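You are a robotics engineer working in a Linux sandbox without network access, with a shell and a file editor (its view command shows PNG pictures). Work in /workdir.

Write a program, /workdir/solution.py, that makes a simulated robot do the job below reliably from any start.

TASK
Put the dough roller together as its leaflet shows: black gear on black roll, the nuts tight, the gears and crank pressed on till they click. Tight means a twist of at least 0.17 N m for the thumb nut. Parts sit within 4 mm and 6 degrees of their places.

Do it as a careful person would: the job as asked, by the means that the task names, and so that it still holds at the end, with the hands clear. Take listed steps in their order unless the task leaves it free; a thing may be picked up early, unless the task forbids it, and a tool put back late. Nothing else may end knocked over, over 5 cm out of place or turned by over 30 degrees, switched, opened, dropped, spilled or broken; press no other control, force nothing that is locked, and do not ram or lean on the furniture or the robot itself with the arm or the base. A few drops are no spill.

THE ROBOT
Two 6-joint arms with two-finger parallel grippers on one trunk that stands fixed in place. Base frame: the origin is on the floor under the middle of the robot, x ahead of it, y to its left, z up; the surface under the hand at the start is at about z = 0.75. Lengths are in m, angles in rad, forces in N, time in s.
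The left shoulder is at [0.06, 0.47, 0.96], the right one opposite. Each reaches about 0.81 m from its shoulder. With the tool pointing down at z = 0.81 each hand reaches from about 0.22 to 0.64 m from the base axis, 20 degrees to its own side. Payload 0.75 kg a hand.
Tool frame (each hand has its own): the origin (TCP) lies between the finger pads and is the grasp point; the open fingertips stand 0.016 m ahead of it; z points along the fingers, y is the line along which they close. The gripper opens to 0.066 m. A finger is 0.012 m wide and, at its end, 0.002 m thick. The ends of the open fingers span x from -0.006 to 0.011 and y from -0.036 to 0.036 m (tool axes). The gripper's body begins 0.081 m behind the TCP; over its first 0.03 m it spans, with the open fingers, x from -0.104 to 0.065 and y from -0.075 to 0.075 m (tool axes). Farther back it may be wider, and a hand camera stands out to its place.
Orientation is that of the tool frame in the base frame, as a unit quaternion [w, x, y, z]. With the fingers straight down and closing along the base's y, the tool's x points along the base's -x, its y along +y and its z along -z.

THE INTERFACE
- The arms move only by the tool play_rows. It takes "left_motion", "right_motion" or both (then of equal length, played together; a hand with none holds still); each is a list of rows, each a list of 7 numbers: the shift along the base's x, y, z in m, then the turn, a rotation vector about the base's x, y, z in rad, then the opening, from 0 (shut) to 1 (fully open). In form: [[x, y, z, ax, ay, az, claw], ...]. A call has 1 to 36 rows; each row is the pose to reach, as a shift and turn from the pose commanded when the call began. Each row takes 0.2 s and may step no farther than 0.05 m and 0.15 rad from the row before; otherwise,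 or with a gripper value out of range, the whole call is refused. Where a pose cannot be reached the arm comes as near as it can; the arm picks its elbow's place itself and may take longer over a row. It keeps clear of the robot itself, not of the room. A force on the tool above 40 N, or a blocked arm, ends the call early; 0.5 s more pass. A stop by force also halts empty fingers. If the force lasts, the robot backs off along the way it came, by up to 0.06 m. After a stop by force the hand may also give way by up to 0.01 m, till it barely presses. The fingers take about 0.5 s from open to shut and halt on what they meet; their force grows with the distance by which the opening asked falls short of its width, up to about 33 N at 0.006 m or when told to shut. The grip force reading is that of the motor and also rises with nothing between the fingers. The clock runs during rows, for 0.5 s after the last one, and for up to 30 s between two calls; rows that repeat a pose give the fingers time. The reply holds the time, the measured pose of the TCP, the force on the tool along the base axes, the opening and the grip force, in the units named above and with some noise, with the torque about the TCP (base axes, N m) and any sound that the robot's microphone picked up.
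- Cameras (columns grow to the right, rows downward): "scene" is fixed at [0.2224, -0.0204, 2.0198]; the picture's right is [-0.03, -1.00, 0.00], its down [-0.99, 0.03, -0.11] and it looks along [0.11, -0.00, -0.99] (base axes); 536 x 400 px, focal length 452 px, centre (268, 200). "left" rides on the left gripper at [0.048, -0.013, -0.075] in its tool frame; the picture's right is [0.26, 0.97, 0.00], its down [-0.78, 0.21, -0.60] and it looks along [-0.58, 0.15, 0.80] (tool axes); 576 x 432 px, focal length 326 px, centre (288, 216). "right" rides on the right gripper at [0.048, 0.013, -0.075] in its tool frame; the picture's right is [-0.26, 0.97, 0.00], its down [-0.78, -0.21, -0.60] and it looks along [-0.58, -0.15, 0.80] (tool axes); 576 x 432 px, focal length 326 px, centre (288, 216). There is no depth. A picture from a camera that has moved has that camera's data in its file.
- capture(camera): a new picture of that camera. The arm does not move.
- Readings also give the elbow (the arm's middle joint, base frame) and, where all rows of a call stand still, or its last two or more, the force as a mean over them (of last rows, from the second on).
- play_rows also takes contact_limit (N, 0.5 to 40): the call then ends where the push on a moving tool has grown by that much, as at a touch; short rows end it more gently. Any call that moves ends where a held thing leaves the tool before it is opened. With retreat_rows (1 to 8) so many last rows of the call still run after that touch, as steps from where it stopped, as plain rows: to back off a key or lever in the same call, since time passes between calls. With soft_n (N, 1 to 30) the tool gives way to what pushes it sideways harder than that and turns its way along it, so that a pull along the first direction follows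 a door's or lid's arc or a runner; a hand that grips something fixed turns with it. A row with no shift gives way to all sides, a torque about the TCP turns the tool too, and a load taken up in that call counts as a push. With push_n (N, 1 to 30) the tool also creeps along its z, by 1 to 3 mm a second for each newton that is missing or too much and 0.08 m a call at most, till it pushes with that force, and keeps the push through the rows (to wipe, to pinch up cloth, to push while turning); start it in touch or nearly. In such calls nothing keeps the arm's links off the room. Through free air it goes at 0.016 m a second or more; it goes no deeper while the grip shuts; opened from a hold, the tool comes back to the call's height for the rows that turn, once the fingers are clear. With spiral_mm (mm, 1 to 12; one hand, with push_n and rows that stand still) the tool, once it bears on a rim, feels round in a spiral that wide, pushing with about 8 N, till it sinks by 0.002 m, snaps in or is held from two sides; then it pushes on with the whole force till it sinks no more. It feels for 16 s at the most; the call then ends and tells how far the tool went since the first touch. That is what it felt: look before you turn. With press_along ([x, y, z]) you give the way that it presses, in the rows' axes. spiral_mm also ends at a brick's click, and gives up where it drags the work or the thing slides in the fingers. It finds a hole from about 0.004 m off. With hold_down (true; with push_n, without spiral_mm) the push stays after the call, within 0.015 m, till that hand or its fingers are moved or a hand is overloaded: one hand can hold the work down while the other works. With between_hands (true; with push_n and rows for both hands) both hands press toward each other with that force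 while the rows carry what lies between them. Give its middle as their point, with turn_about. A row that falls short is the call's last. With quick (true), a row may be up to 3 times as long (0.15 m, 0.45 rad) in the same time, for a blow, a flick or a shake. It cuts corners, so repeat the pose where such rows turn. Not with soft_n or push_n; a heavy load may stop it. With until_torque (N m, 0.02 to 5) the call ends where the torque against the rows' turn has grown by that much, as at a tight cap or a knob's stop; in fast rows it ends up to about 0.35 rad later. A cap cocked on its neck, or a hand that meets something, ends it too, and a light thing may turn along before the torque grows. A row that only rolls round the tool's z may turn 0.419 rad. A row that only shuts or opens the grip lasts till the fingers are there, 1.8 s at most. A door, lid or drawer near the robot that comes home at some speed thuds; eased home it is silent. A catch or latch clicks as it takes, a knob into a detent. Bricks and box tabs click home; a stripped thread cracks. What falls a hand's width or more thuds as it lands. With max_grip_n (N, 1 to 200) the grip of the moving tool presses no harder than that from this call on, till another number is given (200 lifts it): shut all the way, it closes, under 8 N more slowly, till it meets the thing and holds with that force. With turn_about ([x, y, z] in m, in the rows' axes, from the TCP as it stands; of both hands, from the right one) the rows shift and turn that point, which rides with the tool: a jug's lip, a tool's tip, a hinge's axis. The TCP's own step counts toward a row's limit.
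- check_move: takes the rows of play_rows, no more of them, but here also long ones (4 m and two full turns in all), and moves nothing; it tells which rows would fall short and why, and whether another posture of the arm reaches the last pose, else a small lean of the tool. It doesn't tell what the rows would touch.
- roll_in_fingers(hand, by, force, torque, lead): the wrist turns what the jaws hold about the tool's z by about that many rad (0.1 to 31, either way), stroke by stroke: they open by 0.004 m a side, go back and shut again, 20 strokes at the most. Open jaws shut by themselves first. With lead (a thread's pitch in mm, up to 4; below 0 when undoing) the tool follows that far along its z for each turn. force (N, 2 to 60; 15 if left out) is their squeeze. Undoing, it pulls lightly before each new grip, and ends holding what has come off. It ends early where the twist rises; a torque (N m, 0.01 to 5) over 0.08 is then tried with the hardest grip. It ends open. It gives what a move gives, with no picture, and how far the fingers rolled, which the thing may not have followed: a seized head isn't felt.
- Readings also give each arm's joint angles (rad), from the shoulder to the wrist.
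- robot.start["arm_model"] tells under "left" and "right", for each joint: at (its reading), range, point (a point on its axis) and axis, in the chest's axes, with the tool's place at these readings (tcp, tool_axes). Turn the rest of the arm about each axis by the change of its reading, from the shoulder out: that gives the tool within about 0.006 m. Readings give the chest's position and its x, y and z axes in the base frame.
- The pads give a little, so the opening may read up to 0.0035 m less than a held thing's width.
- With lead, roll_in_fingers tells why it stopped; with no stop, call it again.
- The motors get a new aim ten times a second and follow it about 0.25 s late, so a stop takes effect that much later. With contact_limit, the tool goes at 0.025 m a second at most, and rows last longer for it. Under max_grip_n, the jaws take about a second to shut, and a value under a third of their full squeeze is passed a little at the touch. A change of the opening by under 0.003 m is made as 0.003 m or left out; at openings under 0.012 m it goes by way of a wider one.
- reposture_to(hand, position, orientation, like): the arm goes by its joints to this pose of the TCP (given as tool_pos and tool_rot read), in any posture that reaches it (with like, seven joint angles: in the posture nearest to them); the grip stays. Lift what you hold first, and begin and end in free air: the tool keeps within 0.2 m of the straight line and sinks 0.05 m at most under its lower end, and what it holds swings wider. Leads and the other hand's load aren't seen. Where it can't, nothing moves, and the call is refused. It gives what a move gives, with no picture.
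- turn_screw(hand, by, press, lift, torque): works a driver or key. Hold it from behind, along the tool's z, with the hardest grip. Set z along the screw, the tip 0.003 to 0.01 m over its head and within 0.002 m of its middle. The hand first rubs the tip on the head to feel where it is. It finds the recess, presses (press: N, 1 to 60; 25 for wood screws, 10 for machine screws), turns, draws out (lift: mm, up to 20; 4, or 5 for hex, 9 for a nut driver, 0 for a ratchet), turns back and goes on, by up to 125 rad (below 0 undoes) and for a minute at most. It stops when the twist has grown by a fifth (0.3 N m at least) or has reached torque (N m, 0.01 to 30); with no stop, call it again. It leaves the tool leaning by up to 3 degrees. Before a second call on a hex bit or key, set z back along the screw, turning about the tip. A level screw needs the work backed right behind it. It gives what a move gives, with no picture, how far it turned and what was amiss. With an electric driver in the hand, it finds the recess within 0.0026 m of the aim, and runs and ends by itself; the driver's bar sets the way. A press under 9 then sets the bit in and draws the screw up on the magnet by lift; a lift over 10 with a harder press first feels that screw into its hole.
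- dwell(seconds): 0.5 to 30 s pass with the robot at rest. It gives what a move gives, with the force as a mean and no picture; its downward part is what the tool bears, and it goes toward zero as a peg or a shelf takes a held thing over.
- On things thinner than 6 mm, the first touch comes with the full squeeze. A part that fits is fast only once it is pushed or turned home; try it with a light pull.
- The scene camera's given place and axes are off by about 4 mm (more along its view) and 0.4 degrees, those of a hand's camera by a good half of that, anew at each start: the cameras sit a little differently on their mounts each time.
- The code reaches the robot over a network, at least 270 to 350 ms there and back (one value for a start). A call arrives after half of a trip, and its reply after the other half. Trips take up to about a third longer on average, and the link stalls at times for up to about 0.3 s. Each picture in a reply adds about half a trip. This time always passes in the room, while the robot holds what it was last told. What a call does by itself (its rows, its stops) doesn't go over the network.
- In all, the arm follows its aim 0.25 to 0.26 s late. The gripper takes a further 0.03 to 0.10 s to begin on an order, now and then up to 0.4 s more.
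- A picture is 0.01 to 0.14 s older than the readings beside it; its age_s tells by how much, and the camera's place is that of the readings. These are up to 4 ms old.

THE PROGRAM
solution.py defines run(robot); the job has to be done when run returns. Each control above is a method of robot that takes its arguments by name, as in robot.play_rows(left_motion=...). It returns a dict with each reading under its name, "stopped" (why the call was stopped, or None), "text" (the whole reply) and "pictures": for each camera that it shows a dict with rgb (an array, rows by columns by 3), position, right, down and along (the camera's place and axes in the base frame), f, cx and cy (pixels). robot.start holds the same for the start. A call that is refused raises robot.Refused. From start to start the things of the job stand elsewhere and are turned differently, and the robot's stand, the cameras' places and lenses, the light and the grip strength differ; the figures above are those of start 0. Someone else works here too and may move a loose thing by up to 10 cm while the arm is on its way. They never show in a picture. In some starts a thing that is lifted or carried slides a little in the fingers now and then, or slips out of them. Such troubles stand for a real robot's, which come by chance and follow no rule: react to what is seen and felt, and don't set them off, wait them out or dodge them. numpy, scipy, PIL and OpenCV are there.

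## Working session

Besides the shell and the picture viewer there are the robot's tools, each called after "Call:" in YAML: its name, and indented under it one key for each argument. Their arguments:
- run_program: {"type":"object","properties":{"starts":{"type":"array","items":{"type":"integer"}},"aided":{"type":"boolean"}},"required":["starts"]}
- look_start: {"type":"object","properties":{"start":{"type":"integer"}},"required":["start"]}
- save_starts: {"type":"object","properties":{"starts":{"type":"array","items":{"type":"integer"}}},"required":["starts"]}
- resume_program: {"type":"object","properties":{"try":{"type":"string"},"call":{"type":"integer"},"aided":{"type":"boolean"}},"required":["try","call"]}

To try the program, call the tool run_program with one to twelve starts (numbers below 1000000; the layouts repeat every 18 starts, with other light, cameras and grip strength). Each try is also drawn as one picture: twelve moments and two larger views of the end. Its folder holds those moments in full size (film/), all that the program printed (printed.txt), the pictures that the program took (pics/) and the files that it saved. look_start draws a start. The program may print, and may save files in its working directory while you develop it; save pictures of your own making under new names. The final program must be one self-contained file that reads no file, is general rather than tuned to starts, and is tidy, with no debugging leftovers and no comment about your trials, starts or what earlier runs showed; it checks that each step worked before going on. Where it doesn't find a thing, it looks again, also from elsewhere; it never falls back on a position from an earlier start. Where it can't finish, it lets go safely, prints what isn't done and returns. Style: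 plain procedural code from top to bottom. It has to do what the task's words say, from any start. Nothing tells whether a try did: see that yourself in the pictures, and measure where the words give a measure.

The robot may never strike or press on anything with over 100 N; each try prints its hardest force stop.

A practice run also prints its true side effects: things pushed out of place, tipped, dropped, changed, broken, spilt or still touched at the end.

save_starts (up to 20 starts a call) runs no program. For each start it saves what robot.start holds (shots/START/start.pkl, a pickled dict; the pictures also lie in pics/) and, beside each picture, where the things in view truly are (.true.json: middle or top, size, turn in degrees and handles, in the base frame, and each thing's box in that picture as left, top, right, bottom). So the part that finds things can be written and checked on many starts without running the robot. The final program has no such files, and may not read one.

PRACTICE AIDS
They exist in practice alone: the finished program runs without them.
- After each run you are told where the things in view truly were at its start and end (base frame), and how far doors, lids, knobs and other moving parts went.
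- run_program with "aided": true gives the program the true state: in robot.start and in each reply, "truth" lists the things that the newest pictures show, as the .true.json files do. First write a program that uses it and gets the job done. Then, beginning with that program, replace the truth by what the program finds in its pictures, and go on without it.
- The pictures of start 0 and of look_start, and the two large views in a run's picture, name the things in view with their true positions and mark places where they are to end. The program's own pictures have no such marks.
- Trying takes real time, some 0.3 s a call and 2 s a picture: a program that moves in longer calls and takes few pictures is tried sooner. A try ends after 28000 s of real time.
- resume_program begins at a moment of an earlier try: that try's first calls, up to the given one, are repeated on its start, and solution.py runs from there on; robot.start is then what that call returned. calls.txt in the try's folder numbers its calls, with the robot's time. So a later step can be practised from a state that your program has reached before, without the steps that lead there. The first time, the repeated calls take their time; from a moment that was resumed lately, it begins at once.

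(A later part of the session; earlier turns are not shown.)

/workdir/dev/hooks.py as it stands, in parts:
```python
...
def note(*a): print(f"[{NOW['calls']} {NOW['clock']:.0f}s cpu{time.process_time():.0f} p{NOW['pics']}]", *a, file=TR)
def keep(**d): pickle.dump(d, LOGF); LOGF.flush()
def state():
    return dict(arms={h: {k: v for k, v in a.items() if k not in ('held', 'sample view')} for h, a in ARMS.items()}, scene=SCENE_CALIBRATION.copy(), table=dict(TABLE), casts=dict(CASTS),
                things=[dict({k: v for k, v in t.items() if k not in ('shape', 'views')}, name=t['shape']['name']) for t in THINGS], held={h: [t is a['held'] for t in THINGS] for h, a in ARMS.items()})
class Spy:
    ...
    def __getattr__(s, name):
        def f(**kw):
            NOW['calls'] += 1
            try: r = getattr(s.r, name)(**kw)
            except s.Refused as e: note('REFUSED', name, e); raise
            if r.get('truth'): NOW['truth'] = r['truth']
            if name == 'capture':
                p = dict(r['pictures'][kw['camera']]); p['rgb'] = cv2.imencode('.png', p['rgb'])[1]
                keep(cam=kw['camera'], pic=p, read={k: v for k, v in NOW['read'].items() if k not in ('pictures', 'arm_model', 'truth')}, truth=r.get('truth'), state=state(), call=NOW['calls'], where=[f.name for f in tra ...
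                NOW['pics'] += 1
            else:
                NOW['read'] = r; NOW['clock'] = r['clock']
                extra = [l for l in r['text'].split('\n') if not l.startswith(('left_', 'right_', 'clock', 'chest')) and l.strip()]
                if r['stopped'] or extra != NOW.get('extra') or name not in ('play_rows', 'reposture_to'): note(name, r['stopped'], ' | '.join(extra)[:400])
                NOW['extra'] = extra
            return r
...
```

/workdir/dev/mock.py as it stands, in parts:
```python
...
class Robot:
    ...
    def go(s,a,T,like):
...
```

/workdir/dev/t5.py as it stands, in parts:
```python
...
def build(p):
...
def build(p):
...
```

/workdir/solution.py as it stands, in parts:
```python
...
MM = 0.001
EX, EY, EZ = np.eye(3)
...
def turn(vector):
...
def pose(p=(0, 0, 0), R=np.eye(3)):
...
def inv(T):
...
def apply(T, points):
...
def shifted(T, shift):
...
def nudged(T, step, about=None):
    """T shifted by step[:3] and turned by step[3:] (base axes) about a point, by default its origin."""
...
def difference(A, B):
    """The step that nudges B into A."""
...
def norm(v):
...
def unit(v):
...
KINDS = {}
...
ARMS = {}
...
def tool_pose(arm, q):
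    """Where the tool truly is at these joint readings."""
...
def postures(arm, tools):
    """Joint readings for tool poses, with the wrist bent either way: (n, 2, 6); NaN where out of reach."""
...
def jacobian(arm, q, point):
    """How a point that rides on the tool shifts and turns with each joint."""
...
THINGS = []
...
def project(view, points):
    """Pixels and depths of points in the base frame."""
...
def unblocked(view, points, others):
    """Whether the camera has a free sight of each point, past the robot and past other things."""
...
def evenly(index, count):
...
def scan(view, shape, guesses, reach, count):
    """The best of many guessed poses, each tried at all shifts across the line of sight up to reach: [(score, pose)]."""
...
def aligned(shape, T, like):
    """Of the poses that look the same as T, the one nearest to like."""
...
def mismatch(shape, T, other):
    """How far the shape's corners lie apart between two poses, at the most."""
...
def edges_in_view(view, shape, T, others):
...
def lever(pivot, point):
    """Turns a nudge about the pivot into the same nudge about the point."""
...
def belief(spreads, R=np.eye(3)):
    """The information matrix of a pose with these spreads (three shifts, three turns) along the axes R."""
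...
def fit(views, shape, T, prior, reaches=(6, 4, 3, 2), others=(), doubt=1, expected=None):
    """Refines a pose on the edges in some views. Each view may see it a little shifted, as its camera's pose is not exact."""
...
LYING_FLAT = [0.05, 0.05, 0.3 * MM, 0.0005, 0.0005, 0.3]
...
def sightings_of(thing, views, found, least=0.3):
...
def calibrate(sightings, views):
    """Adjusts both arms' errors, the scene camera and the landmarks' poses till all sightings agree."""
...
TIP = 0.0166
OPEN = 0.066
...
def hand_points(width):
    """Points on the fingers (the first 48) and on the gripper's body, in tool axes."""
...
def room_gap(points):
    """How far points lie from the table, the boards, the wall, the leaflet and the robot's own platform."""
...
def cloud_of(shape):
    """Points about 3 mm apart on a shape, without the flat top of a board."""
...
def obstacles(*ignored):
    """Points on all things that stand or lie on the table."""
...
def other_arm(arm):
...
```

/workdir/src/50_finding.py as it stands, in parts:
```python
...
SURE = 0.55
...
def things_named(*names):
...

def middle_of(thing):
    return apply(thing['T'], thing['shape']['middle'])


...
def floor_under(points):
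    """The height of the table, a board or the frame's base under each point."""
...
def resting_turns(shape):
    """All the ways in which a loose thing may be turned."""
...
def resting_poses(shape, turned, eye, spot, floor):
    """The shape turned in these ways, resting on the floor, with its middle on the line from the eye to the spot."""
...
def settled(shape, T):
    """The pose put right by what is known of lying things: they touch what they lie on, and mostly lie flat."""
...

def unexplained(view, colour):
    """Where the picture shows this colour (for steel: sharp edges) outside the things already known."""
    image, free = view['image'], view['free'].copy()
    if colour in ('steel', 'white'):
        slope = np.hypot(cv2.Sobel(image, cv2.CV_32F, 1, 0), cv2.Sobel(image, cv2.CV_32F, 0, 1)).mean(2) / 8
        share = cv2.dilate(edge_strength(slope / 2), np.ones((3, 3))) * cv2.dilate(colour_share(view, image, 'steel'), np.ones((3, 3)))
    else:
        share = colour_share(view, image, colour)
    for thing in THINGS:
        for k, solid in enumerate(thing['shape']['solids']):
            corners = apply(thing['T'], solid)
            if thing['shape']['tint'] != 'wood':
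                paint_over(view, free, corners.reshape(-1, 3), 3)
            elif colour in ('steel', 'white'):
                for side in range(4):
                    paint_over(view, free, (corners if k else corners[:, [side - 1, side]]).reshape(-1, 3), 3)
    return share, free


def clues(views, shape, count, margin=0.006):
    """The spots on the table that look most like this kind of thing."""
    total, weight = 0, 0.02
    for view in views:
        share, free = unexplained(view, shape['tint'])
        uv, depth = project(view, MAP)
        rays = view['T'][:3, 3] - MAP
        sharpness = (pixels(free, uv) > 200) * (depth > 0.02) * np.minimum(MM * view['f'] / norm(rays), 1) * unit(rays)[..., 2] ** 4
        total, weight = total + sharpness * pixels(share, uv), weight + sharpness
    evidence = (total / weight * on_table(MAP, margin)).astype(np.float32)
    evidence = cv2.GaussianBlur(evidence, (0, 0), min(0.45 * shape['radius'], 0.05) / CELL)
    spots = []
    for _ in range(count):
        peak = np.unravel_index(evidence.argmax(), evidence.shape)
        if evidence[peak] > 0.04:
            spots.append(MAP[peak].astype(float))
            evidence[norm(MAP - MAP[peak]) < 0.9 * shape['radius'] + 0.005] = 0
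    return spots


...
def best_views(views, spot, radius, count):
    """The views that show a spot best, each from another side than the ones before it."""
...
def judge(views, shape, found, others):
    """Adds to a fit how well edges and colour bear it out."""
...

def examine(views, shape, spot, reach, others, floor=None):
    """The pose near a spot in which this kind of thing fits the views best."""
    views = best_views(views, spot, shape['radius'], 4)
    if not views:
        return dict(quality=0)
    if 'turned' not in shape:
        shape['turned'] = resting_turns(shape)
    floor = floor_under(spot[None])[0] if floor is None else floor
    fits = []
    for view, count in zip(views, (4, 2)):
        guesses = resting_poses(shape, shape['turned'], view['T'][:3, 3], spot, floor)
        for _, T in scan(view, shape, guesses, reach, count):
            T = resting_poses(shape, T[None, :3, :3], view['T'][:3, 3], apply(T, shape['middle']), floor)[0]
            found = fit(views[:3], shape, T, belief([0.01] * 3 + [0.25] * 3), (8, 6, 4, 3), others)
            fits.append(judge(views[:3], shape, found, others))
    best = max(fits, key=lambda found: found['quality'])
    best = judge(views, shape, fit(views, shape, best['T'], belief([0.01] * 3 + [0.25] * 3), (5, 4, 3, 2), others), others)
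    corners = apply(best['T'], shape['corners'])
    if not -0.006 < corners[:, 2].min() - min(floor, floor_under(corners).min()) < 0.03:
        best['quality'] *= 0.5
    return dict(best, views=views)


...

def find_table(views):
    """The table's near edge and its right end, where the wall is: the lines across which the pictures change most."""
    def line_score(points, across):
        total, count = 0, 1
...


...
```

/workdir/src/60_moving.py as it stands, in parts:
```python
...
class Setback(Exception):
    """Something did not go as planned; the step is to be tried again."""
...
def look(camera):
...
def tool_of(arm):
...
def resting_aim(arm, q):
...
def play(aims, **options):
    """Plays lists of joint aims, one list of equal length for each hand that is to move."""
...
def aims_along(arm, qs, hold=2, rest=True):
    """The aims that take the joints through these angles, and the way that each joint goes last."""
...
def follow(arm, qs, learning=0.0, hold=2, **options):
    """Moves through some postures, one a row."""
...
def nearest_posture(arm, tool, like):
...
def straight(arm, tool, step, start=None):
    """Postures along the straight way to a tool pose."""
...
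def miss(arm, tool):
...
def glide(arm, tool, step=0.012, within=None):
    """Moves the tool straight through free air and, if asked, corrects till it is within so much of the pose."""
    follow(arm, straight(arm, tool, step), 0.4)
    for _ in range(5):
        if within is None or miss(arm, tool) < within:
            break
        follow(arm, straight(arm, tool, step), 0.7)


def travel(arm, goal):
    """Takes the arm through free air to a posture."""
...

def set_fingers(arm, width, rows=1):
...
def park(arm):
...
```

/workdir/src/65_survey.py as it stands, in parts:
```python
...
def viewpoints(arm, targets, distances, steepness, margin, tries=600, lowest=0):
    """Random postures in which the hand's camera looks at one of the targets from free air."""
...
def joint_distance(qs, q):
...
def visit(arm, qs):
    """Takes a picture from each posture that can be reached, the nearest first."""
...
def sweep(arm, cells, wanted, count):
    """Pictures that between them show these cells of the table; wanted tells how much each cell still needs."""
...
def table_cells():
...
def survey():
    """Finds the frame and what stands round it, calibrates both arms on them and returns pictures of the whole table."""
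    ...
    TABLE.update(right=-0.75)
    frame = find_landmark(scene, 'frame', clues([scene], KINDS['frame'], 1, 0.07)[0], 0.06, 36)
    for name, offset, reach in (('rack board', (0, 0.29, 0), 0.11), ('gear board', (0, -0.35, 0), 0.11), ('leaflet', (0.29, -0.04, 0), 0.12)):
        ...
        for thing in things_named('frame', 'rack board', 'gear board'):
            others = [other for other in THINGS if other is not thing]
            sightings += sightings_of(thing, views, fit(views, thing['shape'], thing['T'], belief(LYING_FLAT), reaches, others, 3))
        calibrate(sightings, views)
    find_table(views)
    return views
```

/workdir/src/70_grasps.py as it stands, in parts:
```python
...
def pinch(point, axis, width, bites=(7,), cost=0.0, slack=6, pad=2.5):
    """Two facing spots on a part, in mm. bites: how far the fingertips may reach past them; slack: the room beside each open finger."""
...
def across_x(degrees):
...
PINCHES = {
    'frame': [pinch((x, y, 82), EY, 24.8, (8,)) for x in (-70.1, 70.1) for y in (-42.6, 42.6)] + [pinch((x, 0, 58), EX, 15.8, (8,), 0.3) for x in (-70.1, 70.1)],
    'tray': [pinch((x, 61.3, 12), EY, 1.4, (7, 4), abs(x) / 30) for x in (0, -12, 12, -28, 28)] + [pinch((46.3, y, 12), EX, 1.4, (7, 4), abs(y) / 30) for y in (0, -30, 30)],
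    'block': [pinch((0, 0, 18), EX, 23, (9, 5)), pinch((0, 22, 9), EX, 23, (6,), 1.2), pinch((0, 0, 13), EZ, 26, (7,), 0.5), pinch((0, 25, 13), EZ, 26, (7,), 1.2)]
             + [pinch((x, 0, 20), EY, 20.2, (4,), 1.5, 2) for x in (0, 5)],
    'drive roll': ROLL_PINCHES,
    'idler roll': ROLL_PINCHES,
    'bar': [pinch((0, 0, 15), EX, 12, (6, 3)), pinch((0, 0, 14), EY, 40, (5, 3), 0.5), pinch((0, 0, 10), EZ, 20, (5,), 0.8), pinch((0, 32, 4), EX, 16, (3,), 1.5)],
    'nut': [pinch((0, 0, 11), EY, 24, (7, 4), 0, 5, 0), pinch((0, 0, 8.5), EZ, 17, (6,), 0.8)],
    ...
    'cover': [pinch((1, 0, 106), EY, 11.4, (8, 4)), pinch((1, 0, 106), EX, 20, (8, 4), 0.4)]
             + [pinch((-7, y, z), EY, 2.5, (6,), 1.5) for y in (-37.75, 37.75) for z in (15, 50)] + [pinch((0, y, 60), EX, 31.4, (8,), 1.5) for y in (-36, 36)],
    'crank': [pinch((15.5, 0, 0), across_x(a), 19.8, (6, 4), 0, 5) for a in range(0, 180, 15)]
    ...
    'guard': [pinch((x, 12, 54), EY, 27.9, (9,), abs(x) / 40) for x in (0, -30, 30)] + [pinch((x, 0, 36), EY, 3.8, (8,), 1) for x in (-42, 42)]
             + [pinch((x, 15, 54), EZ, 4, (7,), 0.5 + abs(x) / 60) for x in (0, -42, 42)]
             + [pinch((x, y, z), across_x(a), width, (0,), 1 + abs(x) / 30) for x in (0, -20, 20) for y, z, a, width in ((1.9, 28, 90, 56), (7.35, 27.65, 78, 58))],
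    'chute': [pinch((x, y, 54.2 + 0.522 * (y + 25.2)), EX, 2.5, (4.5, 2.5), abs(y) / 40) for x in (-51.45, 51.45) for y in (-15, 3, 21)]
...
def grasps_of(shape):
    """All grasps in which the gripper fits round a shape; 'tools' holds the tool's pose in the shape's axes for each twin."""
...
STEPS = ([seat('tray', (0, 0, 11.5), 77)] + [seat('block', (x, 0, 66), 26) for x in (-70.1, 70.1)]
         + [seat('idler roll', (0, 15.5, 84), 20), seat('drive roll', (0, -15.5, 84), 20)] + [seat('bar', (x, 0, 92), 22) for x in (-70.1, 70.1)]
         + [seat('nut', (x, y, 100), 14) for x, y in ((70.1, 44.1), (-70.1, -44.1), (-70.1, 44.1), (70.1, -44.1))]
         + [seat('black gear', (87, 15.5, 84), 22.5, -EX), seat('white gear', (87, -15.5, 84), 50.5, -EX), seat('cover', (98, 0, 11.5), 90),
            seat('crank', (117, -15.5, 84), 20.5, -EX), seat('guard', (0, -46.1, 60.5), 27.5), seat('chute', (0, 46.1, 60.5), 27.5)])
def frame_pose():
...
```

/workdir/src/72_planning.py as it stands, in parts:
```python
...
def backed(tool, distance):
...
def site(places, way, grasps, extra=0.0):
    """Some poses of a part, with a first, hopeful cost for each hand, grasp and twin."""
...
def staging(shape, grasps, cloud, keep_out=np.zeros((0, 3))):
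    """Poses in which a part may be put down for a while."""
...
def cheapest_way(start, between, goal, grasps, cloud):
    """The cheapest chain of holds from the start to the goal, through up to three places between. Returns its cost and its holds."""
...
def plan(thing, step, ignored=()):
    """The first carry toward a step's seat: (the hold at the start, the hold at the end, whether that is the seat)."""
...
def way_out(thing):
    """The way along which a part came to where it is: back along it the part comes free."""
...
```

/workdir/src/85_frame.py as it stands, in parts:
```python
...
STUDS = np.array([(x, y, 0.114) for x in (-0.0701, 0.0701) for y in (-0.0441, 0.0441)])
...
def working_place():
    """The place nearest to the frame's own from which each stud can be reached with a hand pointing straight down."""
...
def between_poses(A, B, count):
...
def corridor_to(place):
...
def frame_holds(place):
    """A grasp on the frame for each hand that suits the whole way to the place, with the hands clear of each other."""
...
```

```bash
cd /workdir
cat > build.sh <<'E'
#!/bin/bash
# ./build.sh [dev script]  -> solution.py
cd /workdir; if [ -n "$1" ]; then cat src/*.py dev/hooks.py "$@" > solution.py; else cat src/*.py | grep -v '#dev$' > solution.py; fi; python3 -m py_compile solution.py && wc -l solution.py
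E
python3 - <<'E'
p='src/70_grasps.py';s=open(p).read()
s=s.replace("""             + [pinch((x, 0, 20), EY, 20.2, (4,), 1.5, 2) for x in (0, 5)],""","""             + [pinch((x, 0, 22), EY, 59.2, (4, 2), 1.2) for x in (0, 2)] + [pinch((x, 0, 21), EY, 20.2, (3,), 1.8, 2) for x in (0, 7)],""")
s=s.replace("pinch((0, 0, 14), EY, 40, (5, 3), 0.5),","pinch((0, 0, 16), EY, 40, (5, 3), 0.5), pinch((3, 0, 18), EY, 40, (5, 3), 0.7),")
s=s.replace("""for z in (15, 50)] + [pinch((0, y, 60), EX, 31.4, (8,), 1.5) for y in (-36, 36)],""","""for z in (4, 50)] + [pinch((0, y, 60), EX, 31.4, (8,), 1.5) for y in (-36, 36)]
             + [pinch((14, y, 55), EY, width, (6,), 1.2, 3) for y, width in ((-31.15, 15.7), (15.4, 47.2))],""")
s=s.replace("""             + [pinch((x, 15, 54), EZ, 4, (7,), 0.5 + abs(x) / 60) for x in (0, -42, 42)]
             + [pinch((x, y, z), across_x(a), width, (0,), 1 + abs(x) / 30) for x in (0, -20, 20) for y, z, a, width in ((1.9, 28, 90, 56), (7.35, 27.65, 78, 58))],""",
"""             + [pinch((x, 15, 54), EZ, 4, (5, 2), 0.5 + abs(x) / 60, 4) for x in (0, -44, 44)]
             + [pinch((x, y, z), across_x(a), width, (0, -1.2), 1 + abs(x) / 30, 3) for x in (0, -20, 20)
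                for y, z, a, width in ((1.9, 28, 90, 56), (7.35, 27.65, 78, 58), (11.5, 27.4, 70, 60.8))],""")
open(p,'w').write(s)
p='src/50_finding.py';s=open(p).read()
a=s.index('def examine(');b=s.index('def find_table')
s=s[:a]+'''def rack_places(name):
    """Where on the boards this kind of thing is kept."""
    places = {'drive roll': [('rack board', (-26.3, -125.6, 29), 0)], 'idler roll': [('rack board', (-26.3, -63.6, 29), 0)],
              'white gear': [('gear board', (69, -5, 25), 0)], 'black gear': [('gear board', (129, -5, 25), 0)]}
    slots = [('rack board', (0, y, 8), yaw) for y in (35.2, 120.2) for yaw in (0, np.pi)] * (name in ('guard', 'chute'))
    return [things_named(board)[0]['T'] @ pose(np.array(place) * MM, turn(yaw * EZ)) for board, place, yaw in places.get(name, slots)]


def examine(views, shape, spot, reach, others, guesses=()):
    """The pose near a spot in which this kind of thing fits the views best. Likely poses may be given to be tried as well."""
    views = best_views(views, spot, shape['radius'], 4)
    if not views:
        return dict(quality=0)
    if 'turned' not in shape:
        shape['turned'] = resting_turns(shape)
    floor = floor_under(spot[None])[0]
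    guesses = list(guesses) + [T for T in rack_places(shape['name']) if norm((apply(T, shape['middle']) - spot)[:2]) < 0.05]
    for view, count in zip(views, (4, 3)):
        eye = view['T'][:3, 3]
        for _, T in scan(view, shape, resting_poses(shape, shape['turned'], eye, spot, floor), reach, count):
            guesses.append(resting_poses(shape, T[None, :3, :3], eye, apply(T, shape['middle']), floor)[0])

    def refined(T, views, reaches):
        found = judge(views, shape, fit(views, shape, T, belief([0.01] * 3 + [0.25] * 3), reaches, others, 1.5), others)
        corners = apply(found['T'], shape['corners'])
        height = (corners[:, 2] - floor_under(corners)).min()
        found['quality'] *= np.interp(height, (-0.012, -0.005, 0.012, 0.04), (0.6, 1, 1, 0.7))
        return found
    fits = sorted([refined(T, views[:3], (9, 6, 4, 3)) for T in guesses], key=lambda found: -found['quality'])
    return dict(max([refined(found['T'], views, (5, 4, 3, 2)) for found in fits[:2]], key=lambda found: found['quality']), views=views)


def find(views, name, wanted=1, others=THINGS):
    """The best places for so many things of a kind."""
    shape, fits = KINDS[name], []
    racked = [apply(T, shape['middle']) for T in rack_places(name)[::2]]
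    spots = clues(views, shape, wanted + 3, others)
    for spot in racked + spots if len(racked) == 1 else spots[:1] + racked + spots[1:]:
        if sum(found['quality'] > SURE for found in fits) >= wanted:
            break
        reach = 0.008 + 0.4 * shape['radius']
        found = examine(views, shape, spot, reach, others)
        if 0.25 < found['quality'] < SURE:
            found = max(found, examine(views, shape, apply(found['T'], shape['middle']), reach, others), key=lambda f: f['quality'])
        twins = [f for f in fits if found['quality'] > 0 and norm(apply(f['T'], shape['middle']) - apply(found['T'], shape['middle'])) < 0.015]
        if found['quality'] > max([f['quality'] for f in twins], default=0):
            fits = [f for f in fits if all(f is not twin for twin in twins)] + [found]
    return sorted(fits, key=lambda found: -found['quality'])[:wanted]


'''+s[b:]
s=s.replace("def unexplained(view, colour):","def unexplained(view, colour, known):").replace("    for thing in THINGS:\n        for k, solid","    for thing in known:\n        for k, solid")
s=s.replace("def clues(views, shape, count, margin=0.006):","def clues(views, shape, count, known, margin=0.006):").replace("unexplained(view, shape['tint'])","unexplained(view, shape['tint'], known)")
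s=s.replace('''def middle_of(thing):''','''def all_but(thing):
    return [other for other in THINGS if other is not thing]


def middle_of(thing):''')
open(p,'w').write(s)
p='src/65_survey.py';s=open(p).read()
s=s.replace("clues([scene], KINDS['frame'], 1, 0.07)","clues([scene], KINDS['frame'], 1, (), 0.07)")
s=s.replace("""            others = [other for other in THINGS if other is not thing]
            sightings += sightings_of(thing, views, fit(views, thing['shape'], thing['T'], belief(LYING_FLAT), reaches, others, 3))
        calibrate(sightings, views)
    find_table(views)
    return views
""","""            sightings += sightings_of(thing, views, fit(views, thing['shape'], thing['T'], belief(LYING_FLAT), reaches, all_but(thing), 3))
        calibrate(sightings, views)
    find_table(views)
    return views, sightings


PARTS = {'cover': 1, 'guard': 1, 'block': 2, 'bar': 2, 'drive roll': 1, 'idler roll': 1, 'white gear': 1, 'black gear': 1, 'crank': 1,
         'nut': 4, 'tray': 1, 'chute': 1}


def take_stock(views, least):
    \"\"\"Adds the parts that the views show to the known things. Returns the names of those still missing.\"\"\"
    for name, count in PARTS.items():
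        missing = count - len(things_named(name))
        for found in find(views, name, missing) if missing else ():
            note('stock', name, round(found['quality'], 2), truth_error(KINDS[name], found['T']))  #dev
            if found['quality'] > least:
                THINGS.append(dict(shape=KINDS[name], T=settled(KINDS[name], found['T']), state='loose', views=[]))
    return [name for name, count in PARTS.items() if len(things_named(name)) < count]


def nearer_arm(spot):
    return min(ARMS.values(), key=lambda arm: norm(spot - arm['shoulder']))


def close_views(arm, points, count, others, taken=()):
    \"\"\"Pictures of some points from near by, each from another side than the pictures already taken.\"\"\"
    spot = points.mean(0)
    radius = norm(points - spot).max()
    arm['claw'] = 1.0
    qs = viewpoints(arm, spot, (0.11 + 0.8 * radius, 0.16 + 1.6 * radius), (32, 82), 0.016, 1600)
    qs = qs[np.argsort(joint_distance(qs, arm['q']))[:50]]
    cameras = tool_pose(arm, qs) @ arm['mount']
    rays = cameras[:, :3, 3] - spot
    merits = np.array([unblocked(dict(arm['sample view'], T=T), points, others).mean() ** 2 for T in cameras]) / norm(rays)
    merits *= (0.5 + unit(rays)[:, 2]) / (1 + 0.15 * joint_distance(qs, arm['q']))
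    sides, chosen = [unit(view['T'][:3, 3] - spot) for view in taken], []
    while len(chosen) < min(count, len(qs)):
        k = np.argmax(merits * np.prod([np.minimum(norm(unit(rays) - side) / 0.7, 1) for side in sides], 0))
        chosen.append(qs[k])
        sides.append(unit(rays[k]))
    return visit(arm, chosen)


def marks_of(thing):
    return apply(thing['T'], thing['shape']['edge'][evenly(np.arange(len(thing['shape']['edge'])), 24)])


def inspect(thing):
    \"\"\"Looks closely at a loose part to learn how it lies. If it is no longer there, it is searched for.\"\"\"
    shape, others = thing['shape'], all_but(thing)
    for attempt in range(4):
        arm, views = nearer_arm(middle_of(thing)), []
        for count in (2, 1):
            views += close_views(arm, marks_of(thing), count, others, views)
            found = examine(views, shape, middle_of(thing), 0.008 + 0.3 * shape['radius'], others, [thing['T']])
            note('inspect', shape['name'], round(found['quality'], 2), found['quality'] and truth_error(shape, found['T']))  #dev
            found['quality'] and snap('inspect', found['views'], shape, found['seen'])  #dev
            if not 0.25 < found['quality'] < 0.6:
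                break
        if found['quality'] > 0.45 - 0.03 * attempt:
            thing.update(T=settled(shape, found['T']), views=found['views'])
            return
        search(thing, 0.14 if attempt == 0 else 1.5)
    raise Setback(f"the {shape['name']} is not to be found")


def search(thing, radius):
    \"\"\"Looks for a part within a radius of where it was.\"\"\"
    cells = table_cells()
    cells = cells[norm(cells - middle_of(thing)) < radius]
    wanted, views = np.ones(len(cells)), []
    for arm in ARMS.values() if radius > 0.5 else [nearer_arm(middle_of(thing))]:
        arm['claw'] = 1.0
        views += sweep(arm, cells, wanted, 6 if radius > 0.5 else 4)
    for found in find(views, thing['shape']['name'], 1, all_but(thing)):
        note('search', thing['shape']['name'], round(found['quality'], 2), truth_error(thing['shape'], found['T']))  #dev
        if found['quality'] > 0.3:
            thing['T'] = settled(thing['shape'], found['T'])
""")
open(p,'w').write(s)
p='src/60_moving.py';s=open(p).read()
s=s.replace('''def travel(arm, goal):''','''def line_up(arm, tool, point, way, size, within=0.4 * MM):
    """Corrects the tool's pose so that a point riding on it lies true across the way. The light joints, which step more
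    finely than the shoulder and the elbow, do it alone where they can."""
    along = np.outer(way, way)
    weights = np.block([[np.eye(3) - 0.8 * along, 0 * along], [0 * along, size * (0.35 * np.eye(3) + 0.65 * along)]])
    for attempt in range(8):
        now = tool_of(arm)
        gap = weights @ lever(now[:3, 3], point) @ difference(tool, now)
        if norm(gap) < within * (1 + 0.1 * attempt):
            break
        for joints in ([0, 3, 4, 5], range(6)):
            J, step = (weights @ jacobian(arm, arm['q'], point))[:, joints], np.zeros(6)
            step[joints] = np.linalg.solve(J.T @ J + 1e-4 * np.eye(len(joints)), J.T @ gap)
            if norm(gap - J @ step[joints]) < 0.8 * within:
                break
        follow(arm, arm['q'] + step, 0.4)
    note('  line_up', attempt, round(norm(gap) * 1000, 2))  #dev


def travel(arm, goal):''')
s=s.replace("follow(arm, straight(arm, tool, step), 0.4)\n    for _ in range(5):","follow(arm, straight(arm, tool, step), 0.3)\n    for _ in range(4):").replace("follow(arm, straight(arm, tool, step), 0.7)","follow(arm, straight(arm, tool, step), 0.5)")
open(p,'w').write(s)
E
cat > src/75_handling.py <<'E'


# ---------------------------------------------------------------- picking up and putting down

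def sight(thing):
    """Looks once more at a part that the hand is about to take. Returns its pose as this hand sees it from here."""
    shape, views, others = thing['shape'], thing['views'], all_but(thing)
    found = fit(views, shape, thing['T'], belief([0.004] * 3 + [0.1] * 3), (10, 7, 5, 3, 2), others, 2.5)
    last = judge(views[-1:], shape, dict(counts=found['counts'][-1:], edges=found['edges'][-1:], seen=found['seen'][-1:]), others)
    note('  sight', round(last['quality'], 2), found['counts'][-1], difference(found['seen'][-1], thing['T'])[:3] * 1000)  #dev
    snap('sight', views[-1:], shape, found['seen'][-1:])  #dev
    if last['quality'] < 0.3 or mismatch(shape, found['seen'][-1], thing['T']) > 0.012:
        raise Setback(f"the {shape['name']} is not where it was")
    return aligned(shape, found['seen'][-1], thing['T'])


def grip(arm, grasp):
    """Shuts the fingers and checks that they have met something as wide as the grasp."""
    set_fingers(arm, 0, 2)
    note('  grip', round(arm['width'] * 1000, 1), 'of', round(grasp['width'] * 1000, 1))  #dev
    return max(grasp['width'] - 0.005, 0.3 * grasp['width']) < arm['width'] < grasp['width'] + 0.003


def let_go(arm, opening):
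    """Eases the arm, opens the fingers and draws the hand back."""
    thing, arm['held'] = arm['held'], None
    if thing:
        thing.update(T=tool_of(arm) @ thing['in hand'], state='loose', views=[])
    follow(arm, arm['q'], hold=0)
    set_fingers(arm, opening, 2)
    tool = tool_of(arm)
    for distance in (STAND_OFF, 0.6 * STAND_OFF, 0.3 * STAND_OFF):
        if np.isfinite(postures(arm, backed(tool, distance))).any():
            return glide(arm, backed(tool, distance), 0.008)


def approach(thing, hold):
    """Brings the open hand round a part, steered by its camera. Returns the part's pose as the hand last saw it."""
    arm, grasp, shape = hold['arm'], hold['grasp'], thing['shape']
    on_part, T = inv(thing['T']) @ hold['tool'], thing['T']
    park(other_arm(arm))
    arm['claw'] = grasp['opening'] / OPEN
    travel(arm, straight(arm, backed(hold['tool'], STAND_OFF), 0.02, hold['q'])[-1])
    near = 0.004 + min(0.02, np.max(TIP - apply(inv(on_part), shape['corners'])[:, 2]))
    for distance in (near + 0.004, near):
        thing['views'] = thing['views'][-3:] + [look(arm['hand'])]
        T = sight(thing)
        tool = T @ on_part
        if distance > near:
            glide(arm, backed(tool, distance))
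        else:
            line_up(arm, backed(tool, distance), tool[:3, 3], tool[:3, 2], 0.02, max(0.0005, (grasp['opening'] - grasp['width']) / 12))
    low = room_gap(apply(hold['tool'], hand_points(grasp['opening'])[:8])).min() < 0.0012
    glide(arm, shifted(tool, -0.003 * EZ * low), 0.005, None if low else 0.0012)
    note('  at grasp', difference(tool_of(arm), tool)[:3] * 1000, 'low' * int(low))  #dev
    return T


def centred(tool, T, grasp):
    """The part's pose in tool axes once the shutting fingers have squared it between them."""
    in_hand = inv(tool) @ T
    planned = inv(grasp['tools'][0])
    point, axis = apply(in_hand, grasp['point']), in_hand[:3, :3] @ planned[1, :3]
    return nudged(in_hand, np.r_[-point[1] * EY, np.cross(axis, EY)], point)


def see_held(arm, view, slack=1.0):
    """Finds the held part's pose in the fingers."""
    thing, tool = arm['held'], tool_pose(arm, view['joints'][arm['hand']])
    shape, expected = thing['shape'], tool @ thing['in hand']
    if arm['width'] < max(thing['gripped'] - 0.004, 0.4 * thing['gripped']):
        thing.update(state='loose', views=[])
        arm['held'] = None
        raise Setback(f"the {shape['name']} has slipped out of the fingers")
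    L = lever(expected[:3, 3], apply(tool, (0, 0, 0.01)))
    prior = L.T @ belief(slack * np.array([0.0012, 0.0004, 0.0012, 0.03, 0.06, 0.02]), tool[:3, :3]) @ L
    fits = []
    for spin in (0, 0.1, -0.1, 0.25, -0.25):
        guess = nudged(expected, np.r_[0, 0, 0, spin * tool[:3, 1]], apply(tool, (0, 0, 0.01)))
        fits.append(judge([view], shape, fit([view], shape, guess, prior, (14, 9, 6, 4, 3, 2), (), 0.05, guess), ()))
        if fits[0]['quality'] > 0.9 * thing.get('held quality', 0.65):
            break
    found = max(fits, key=lambda f: f['quality'])
    in_hand = inv(tool) @ aligned(shape, found['T'], expected)
    note('  held', round(found['quality'], 2), found['counts'], len(fits), difference(in_hand, thing['in hand']) * [1000, 1000, 1000, 57, 57, 57], round(arm['width'] * 1000, 1))  #dev
    snap('held', [view], shape, found['seen'])  #dev
    if found['quality'] > 0.25:
        thing.update({'in hand': in_hand, 'held quality': found['quality']})
    thing['T'] = tool @ thing['in hand']


def pick(thing, hold):
    arm, grasp = hold['arm'], hold['grasp']
    twin = inv(thing['T']) @ hold['T']
    T = approach(thing, hold) @ twin
    tool = tool_of(arm)
    if not grip(arm, grasp):
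        let_go(arm, grasp['opening'])
        raise Setback(f"the fingers missed the {thing['shape']['name']}")
    thing.pop('held quality', None)
    thing.update({'state': 'held', 'in hand': centred(tool, T, grasp), 'gripped': arm['width'], 'grasp': grasp})
    arm['held'] = thing
    glide(arm, shifted(tool_of(arm), -way_out(thing)), 0.006)
    thing.pop('way', None)
    see_held(arm, look(arm['hand']))


def tool_for(arm, T):
    return T @ inv(arm['held']['in hand'])


def carry_to(arm, T, like):
    """Carries the held part through free air to a pose and looks at it there."""
    travel(arm, nearest_posture(arm, tool_for(arm, T), like))
    view = look(arm['hand'])
    see_held(arm, view)
    return view


def set_down(arm, hold):
    """Stands the held part on the table."""
    thing = arm['held']
    carry_to(arm, shifted(hold['T'], 0.035 * EZ), hold['q'])
    glide(arm, tool_for(arm, shifted(hold['T'], 0.004 * EZ)), 0.008)
    for depth in (0.003, 0.006):
        goal = tool_for(arm, shifted(hold['T'], -depth * EZ))
        follow(arm, straight(arm, goal, 0.002))
        note('  down', depth, difference(tool_of(arm), goal)[:3] * 1000)  #dev
        if tool_of(arm)[2, 3] - goal[2, 3] > 0.002:
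            break
    let_go(arm, thing['grasp']['opening'])
    thing['T'] = settled(thing['shape'], thing['T'])
E
cat > src/80_fitting.py <<'E'


# ---------------------------------------------------------------- putting parts into their seats

def frame_seen(view):
    """The frame's pose as this view shows it, which takes the arm's remaining error out."""
    frame = things_named('frame')[0]
    found = fit([view], frame['shape'], frame['T'], belief([0.001, 0.001, 0.0003, 0.001, 0.001, 0.005]), (10, 7, 5, 3, 2), all_but(frame), 2)
    note('  frame', found['edges'], found['counts'], difference(found['seen'][0], frame['T']) * [1000, 1000, 1000, 57, 57, 57])  #dev
    snap('frame', [view], frame['shape'], found['seen'], all_but(frame))  #dev
    return found['seen'][0] if found['edges'][0] > 0.25 and found['counts'][0] > 30 else frame['T']


def leading_point(shape, T, way):
    """The middle of the side of a part that goes in first."""
    corners = apply(T, shape['corners'])
    return T[:3, 3] + way * np.max((corners - T[:3, 3]) @ way)


def push(arm, tool, way, step=0.002):
    """Moves the tool toward a pose that may lie beyond a contact. Returns how far it stays short of it along the way."""
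    follow(arm, straight(arm, tool, step))
    return (tool[:3, 3] - tool_of(arm)[:3, 3]) @ way


def hover(arm, place, step, height, offset=np.zeros(3)):
    """Lines the held part up with its seat (place, in the frame's axes), at a height before it. Returns the seat's pose."""
    shape = arm['held']['shape']
    for _ in range(3):
        view = look(arm['hand'])
        see_held(arm, view)
        frame = frame_seen(view)
        T, way = shifted(frame @ place, frame[:3, :3] @ offset), frame[:3, :3] @ step['way']
        tool = tool_for(arm, shifted(T, -way * height))
        far = miss(arm, tool)
        if far > 0.003:
            glide(arm, tool, 0.006)
        line_up(arm, tool, leading_point(shape, shifted(T, -way * height), way), way, min(shape['radius'], 0.05))
        if far < 0.006:
            break
    return T, way


def enter(arm, hold, step):
    """Brings the held part to its seat and starts it in. Returns the seat's pose and the way in."""
    place, way = inv(frame_pose()) @ hold['T'], frame_pose()[:3, :3] @ step['way']
    travel(arm, nearest_posture(arm, tool_for(arm, shifted(hold['T'], -way * (step['entry'] + 0.013))), hold['q']))
    across = np.eye(3)[np.abs(step['way']) < 0.5]
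    for offset in np.array([(0, 0), (0, 0), (1, 0), (-1, 0), (0, 1), (0, -1), (1.3, 1.3), (-1.3, -1.3), (1.3, -1.3), (-1.3, 1.3)]) @ across * MM:
        T, way = hover(arm, place, step, step['entry'] + 0.003, offset)
        tool = tool_for(arm, shifted(T, -way * (step['entry'] - 0.006)))
        short = push(arm, tool, way)
        note('  entry', offset * 1000, round(short * 1000, 1), difference(tool_of(arm), tool)[:3] * 1000)  #dev
        if short < 0.003:
            return T, way
        glide(arm, shifted(tool_of(arm), -way * 0.005), 0.004)
    raise Setback(f"the {step['name']} does not go in")


def lower_in(arm, hold, step):
    """Puts a loosely fitting part into its seat and lets go."""
    thing = arm['held']
    T, way = enter(arm, hold, step)
    for depth in list(np.arange(step['entry'] - 0.024, 0.004, -0.018)) + [0.002, -0.004]:
        short = push(arm, tool_for(arm, shifted(T, -way * depth)), way, 0.003)
        note('  lower', round(depth * 1000), round(short * 1000, 1))  #dev
        if short + depth > 0.004 and short > 0.003:
            short = push(arm, tool_for(arm, shifted(T, -way * (depth + short - 0.012))), way, 0.003)
            note('  harder', round(short * 1000, 1))  #dev
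            if short > 0.009:
                break
    let_go(arm, thing['grasp']['opening'])


def check_seat(arm, thing, step):
    """Measures how a part sits in the frame. Returns its offset from its place: a shift and a turn in the frame's axes."""
    frame, shape = things_named('frame')[0], thing['shape']
    others = all_but(thing)
    views = [look(arm['hand'])]
    views += close_views(arm, marks_of(thing), 1, others, views)
    anchors = fit(views, frame['shape'], frame['T'], belief([0.002, 0.002, 0.0003, 0.001, 0.001, 0.01]), (10, 7, 5, 3, 2), all_but(frame), 2)
    for view, seen, edges in zip(views, anchors['seen'], anchors['edges']):
        if edges > 0.25:
            view['T'] = frame['T'] @ inv(seen) @ view['T']
    home = aligned(shape, frame['T'] @ step['T'], thing['T'])
    found = max([judge(views, shape, fit(views, shape, T, belief([0.004] * 3 + [0.08] * 3), (8, 6, 4, 3, 2), others, 0.5), others)
                 for T in (home, thing['T'])], key=lambda f: f['quality'])
    thing.update(T=aligned(shape, found['T'], home), views=views)
    offset = difference(inv(frame['T']) @ thing['T'], inv(frame['T']) @ home)
    note('  seat', round(found['quality'], 2), found['counts'], offset * [1000, 1000, 1000, 57, 57, 57], 'truth', truth_seat(step))  #dev
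    snap('seat', views, shape, found['seen'], others)  #dev
    return offset if found['quality'] > 0.25 else np.ones(6)
E
cat >> src/85_frame.py <<'E'


def put_aside(thing, keep_out):
    """Moves a loose part to a free spot away from some points."""
    inspect(thing)
    grasps, cloud = grasps_of(thing['shape']), obstacles(thing)
    holds = cheapest_way(site(thing['T'], way_out(thing), grasps), None, staging(thing['shape'], grasps, cloud, keep_out), grasps, cloud)[1]
    if not holds:
        raise Setback(f"no way to move the {thing['shape']['name']}")
    pick(thing, holds[0])
    set_down(holds[0]['arm'], holds[1])


def drag(holds, place):
    """Slides the frame to a place with both hands."""
    frame, arms = things_named('frame')[0], [hold['arm'] for hold in holds]
    for arm, hold in zip(arms, holds):
        arm['claw'] = hold['grasp']['opening'] / OPEN
        on_frame = hold['grasp']['tools'][0]
        travel(arm, straight(arm, backed(frame['T'] @ on_frame, STAND_OFF), 0.02, hold['q'])[-1])
        tool = frame_seen(look(arm['hand'])) @ on_frame
        glide(arm, backed(tool, 0.02), within=0.0015)
        glide(arm, tool, 0.005, 0.002)
    if all([grip(arm, hold['grasp']) for arm, hold in zip(arms, holds)]):
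        start, lead = frame['T'], np.zeros(6)
        seats = [inv(start) @ tool_of(arm) for arm in arms]
        before = np.array([apply(tool_of(arm), (0, 0, 0.01)) for arm in arms])
        for _ in range(12):
            change = difference(place, frame['T'])
            note('  drag', change * [1000, 1000, 1000, 57, 57, 57], lead[:3] * 1000, [NOW['read'][h + '_contact_force'] for h in ARMS])  #dev
            if norm(change[:2]) < 0.003 and abs(change[5]) < 0.025:
                break
            goal = nudged(frame['T'], change * min(1, 0.05 / norm(change[:2])))
            stops = between_poses(frame['T'], nudged(goal, lead), 12)[1:]
            paths = {arm['hand']: aims_along(arm, [nearest_posture(arm, T @ on_frame, arm['q']) for T in stops])[0] for arm, on_frame in zip(arms, seats)}
            stopped = play(paths)['stopped']
            after = np.array([apply(tool_of(arm), (0, 0, 0.01)) for arm in arms])
            spin = np.cross(unit(before[1] - before[0]), unit(after[1] - after[0]))[2]
            frame['T'] = nudged(start, np.r_[(after - before).mean(0) * (1, 1, 0), 0, 0, np.arcsin(spin)], before.mean(0))
            lead = np.clip(lead + 0.8 * difference(goal, frame['T']), -np.array([0.025, 0.015, 0, 0, 0, 0.1]), [0.025, 0.015, 0, 0, 0, 0.1])
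            if stopped:
                break
        play({arm['hand']: [resting_aim(arm, arm['q'])] * 2 for arm in arms})
    for arm, hold in zip(arms, holds):
        let_go(arm, hold['grasp']['opening'])


def refit_frame(sightings, count):
    """Finds the frame anew with both hands' cameras and adds the pictures to their calibration."""
    frame, views = things_named('frame')[0], []
    for arm in ARMS.values():
        views += close_views(arm, apply(frame['T'], STUDS * (1, 1, 0.6)), count, ())
    for reaches in ((16, 12, 8, 6, 4, 3), (4, 3, 2)):
        found = fit(views, frame['shape'], frame['T'], belief(LYING_FLAT), reaches, all_but(frame), 3)
        frame['T'] = found['T']
        new = sightings_of(frame, views, found)
        calibrate(sightings + new, views)
    note('frame refit', found['edges'], np.array([s['misfit'] for s in new]), truth_error(frame['shape'], frame['T']))  #dev
    return new


def bring_frame_near(sightings):
    frame = things_named('frame')[0]
    for _ in range(2):
        place = working_place()
        if norm(place[:3, 3] - frame['T'][:3, 3]) < 0.009:
            break
        corridor = corridor_to(place)
        for thing in THINGS:
            if thing['state'] == 'loose' and cKDTree(corridor[:, :2]).query(apply(thing['T'], cloud_of(thing['shape']))[:, :2])[0].min() < 0.012:
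                put_aside(thing, np.vstack([corridor + shift for shift in (0.03 * EY, -0.03 * EY, -0.08 * EX)]))
        before = dict(frame)
        sightings = [dict(s, thing=before) if s['thing'] is frame else s for s in sightings]
        drag(frame_holds(place), place)
        sightings += refit_frame(sightings, 3)
E
cat >> dev/hooks.py <<'E'
NAMES={'frame':'roller frame','tray':'flour catcher','guard':'finger guard','chute':'feed chute','block':'bearing block','bar':'clamp bar','cover':'gear cover','nut':'thumb nut','white gear':'white roll gear','black gear':'black roll gear','drive roll':'drive roll','idler roll':'idler roll','crank':'crank'}
TRUTH = {}; SNAPS = []
def truth_of(name, c):
    tt = [t for t in (NOW['truth'] or []) if NAMES[name] in t['name']]
    return min(tt, key=lambda t: norm(c - t['centre'])) if tt else None
def truth_error(shape, T):
    c = apply(T, shape['middle']); t = truth_of(shape['name'], c)
    return f"at {np.round(c * 1000)} up {T[2, :3]}" + (f" err {np.round((c - t['centre']) * 1000)} tilt {t.get('tilt')}" if t else '')
def truth_seat(step):
    f = truth_of('frame', np.zeros(3)); c = apply(frame_pose() @ step['T'], KINDS[step['name']]['middle']); t = truth_of(step['name'], c)
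    if not (f and t): return None
    F = pose(np.array(f['centre']) * (1, 1, 0) + 0.75 * EZ, frame_pose()[:3, :3])
    return np.round((apply(inv(F), t['centre']) - apply(step['T'], KINDS[step['name']]['middle'])) * 1000, 1), t.get('tilt'), t.get('turn')
def snap(tag, views, shape, seen, others=()):
    for view, T in zip(views, seen):
        im = (255 * (np.clip((view['image'] / 15.) ** 2 - 8, 0, 255) / 255) ** 0.8).astype(np.uint8)
        idx = edges_in_view(view, shape, T, others)[0]
        keep(cam='snap', tag=tag + ' ' + shape['name'], call=NOW['calls'], jpg=cv2.imencode('.jpg', im, [cv2.IMWRITE_JPEG_QUALITY, 88])[1], uv=project(view, apply(T, shape['edge'][idx]))[0].astype(np.float32))
E
python3 - <<'E'
p='/workdir/dev/hooks.py';s=open(p).read()
s=s.replace("'clock', 'chest'))","'clock', 'chest', 'left joints allow', 'right joints allow'))")
s=s.replace("if r['stopped'] or extra != NOW.get('extra') or name","if r['stopped'] or extra or name")
s=s.replace("if k not in ('shape', 'views')}","if k not in ('shape', 'views', 'grasp')}")
open(p,'w').write(s)
E
cat > dev/x2.py <<'E'
def experiment(robot):
    views, sightings = survey()
    note('missing', take_stock(views, 0.3))
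    bring_frame_near(sightings)
    keep(cam='state', state=state(), call=NOW['calls'], tag='frame')
    for i, step in enumerate(STEPS[:7]):
        for attempt in range(4):
            try:
                thing = min([t for t in things_named(step['name']) if t['state'] == 'loose'], key=lambda t: norm(middle_of(t) - frame_pose()[:3, 3]))
                inspect(thing)
                r = plan(thing, step)
                note('PLAN', i, step['name'], r and (r[0]['arm']['hand'], r[0]['grasp']['point'] * 1000, r[0]['tool'][:3, 2], r[1]['tool'][:3, 2], r[2]))
                if not r: return
                arm = r[0]['arm']; pick(thing, r[0])
                if not r[2]: set_down(arm, r[1]); continue
                lower_in(arm, r[1], step); check_seat(arm, thing, step); thing['state'] = 'fixed'
                keep(cam='state', state=state(), call=NOW['calls'], tag=i)
                break
            except Setback as e:
                note('SETBACK', e)
                for arm in ARMS.values():
                    if arm['held']: return
E
./build.sh dev/x2.py && timeout 550 python3 dev/mock.py 6 5000 2>&1 | cut -c1-200 | tail -50
```

```text
2184 solution.py
mock: unreachable
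mock: unreachable
mock: unreachable
mock: unreachable
mock: unreachable
mock: unreachable
mock: unreachable
EXC Setback: the fingers missed the block
[66 183s cpu18 p24] stock cover 0.78 at [ 563. -455.  814.] up [0. 0. 1.]
[66 183s cpu19 p24] stock guard 0.86 at [504. 415. 772.] up [ 0.   -0.62  0.79]
[66 183s cpu22 p24] stock block 0.77 at [ 339. -262.  771.] up [-0.02  0.    1.  ]
[66 183s cpu22 p24] stock block 0.73 at [356. -98. 763.] up [-0.    0.01  1.  ]
[66 183s cpu25 p24] stock bar 0.8 at [ 594. -578.  764.] up [0.07 0.   1.  ]
[66 183s cpu25 p24] stock bar 0.78 at [ 422. -353.  769.] up [-0.04 -0.    1.  ]
[66 183s cpu27 p24] stock drive roll 0.84 at [373. 328. 780.] up [0.   0.03 1.  ]
[66 183s cpu28 p24] stock idler roll 0.83 at [434. 346. 780.] up [-0.    0.17  0.99]
[66 183s cpu29 p24] stock white gear 0.78 at [ 490. -412.  778.] up [ 0.02 -0.02  1.  ]
[66 183s cpu30 p24] stock black gear 0.75 at [ 490. -470.  781.] up [0.04 0.06 1.  ]
[66 183s cpu31 p24] stock crank 0.83 at [ 591. -343.  770.] up [0.04 1.   0.01]
[66 183s cpu33 p24] stock nut 0.67 at [ 406. -163.  770.] up [ 0.05 -0.03  1.  ]
[66 183s cpu33 p24] stock nut 0.66 at [ 525. -339.  769.] up [0.03 0.02 1.  ]
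[66 183s cpu33 p24] stock nut 0.66 at [ 374. -573.  764.] up [0.01 0.02 1.  ]
[66 183s cpu33 p24] stock nut 0.65 at [ 354. -420.  769.] up [ 0.03 -0.04  1.  ]
[66 183s cpu35 p24] stock tray 0.74 at [ 560. -218.  767.] up [0.01 0.01 1.  ]
[66 183s cpu46 p24] stock chute 0.42 at [718. 277. 765.] up [ 0.01 -0.91  0.41]
[66 183s cpu46 p24] missing []
[71 199s cpu47 p26] inspect block 0.77 at [356. -98. 761.] up [-0.   -0.01  1.  ]
[73 202s cpu49 p27]   sight 0.8 423 [ 0.06  0.19 -1.85]
[75 204s cpu50 p28]   sight 0.77 424 [-0.    0.21 -1.82]
[76 206s cpu50 p28]   line_up 1 0.21
[77 208s cpu50 p28]   at grasp [0.17 0.25 0.53] 
[78 210s cpu50 p28]   grip 0.0 of 23.0
[81 215s cpu50 p28] Traceback (most recent call last):
  File "solution.py", line 2142, in run
    try: experiment(robot)
         ~~~~~~~~~~^^^^^^^
  File "solution.py", line 2166, in experiment
    bring_frame_near(sightings)
    ~~~~~~~~~~~~~~~~^^^^^^^^^^^
  File "solution.py", line 2103, in bring_frame_near
    put_aside(thing, np.vstack([corridor + shift for shift in (0.03 * EY, -0.03 * EY, -0.08 * EX)]))
    ~~~~~~~~~^^^^^^^^^^^^^^^^^^^^^^^^^^^^^^^^^^^^^^^^^^^^^^^^^^^^^^^^^^^^^^^^^^^^^^^^^^^^^^^^^^^^^^^
  File "solution.py", line 2042, in put_aside
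    pick(thing, holds[0])
    ~~~~^^^^^^^^^^^^^^^^^
  File "solution.py", line 1855, in pick
    raise Setback(f"the fingers missed the {thing['shape']['name']}")
Setback: the fingers missed the block
```

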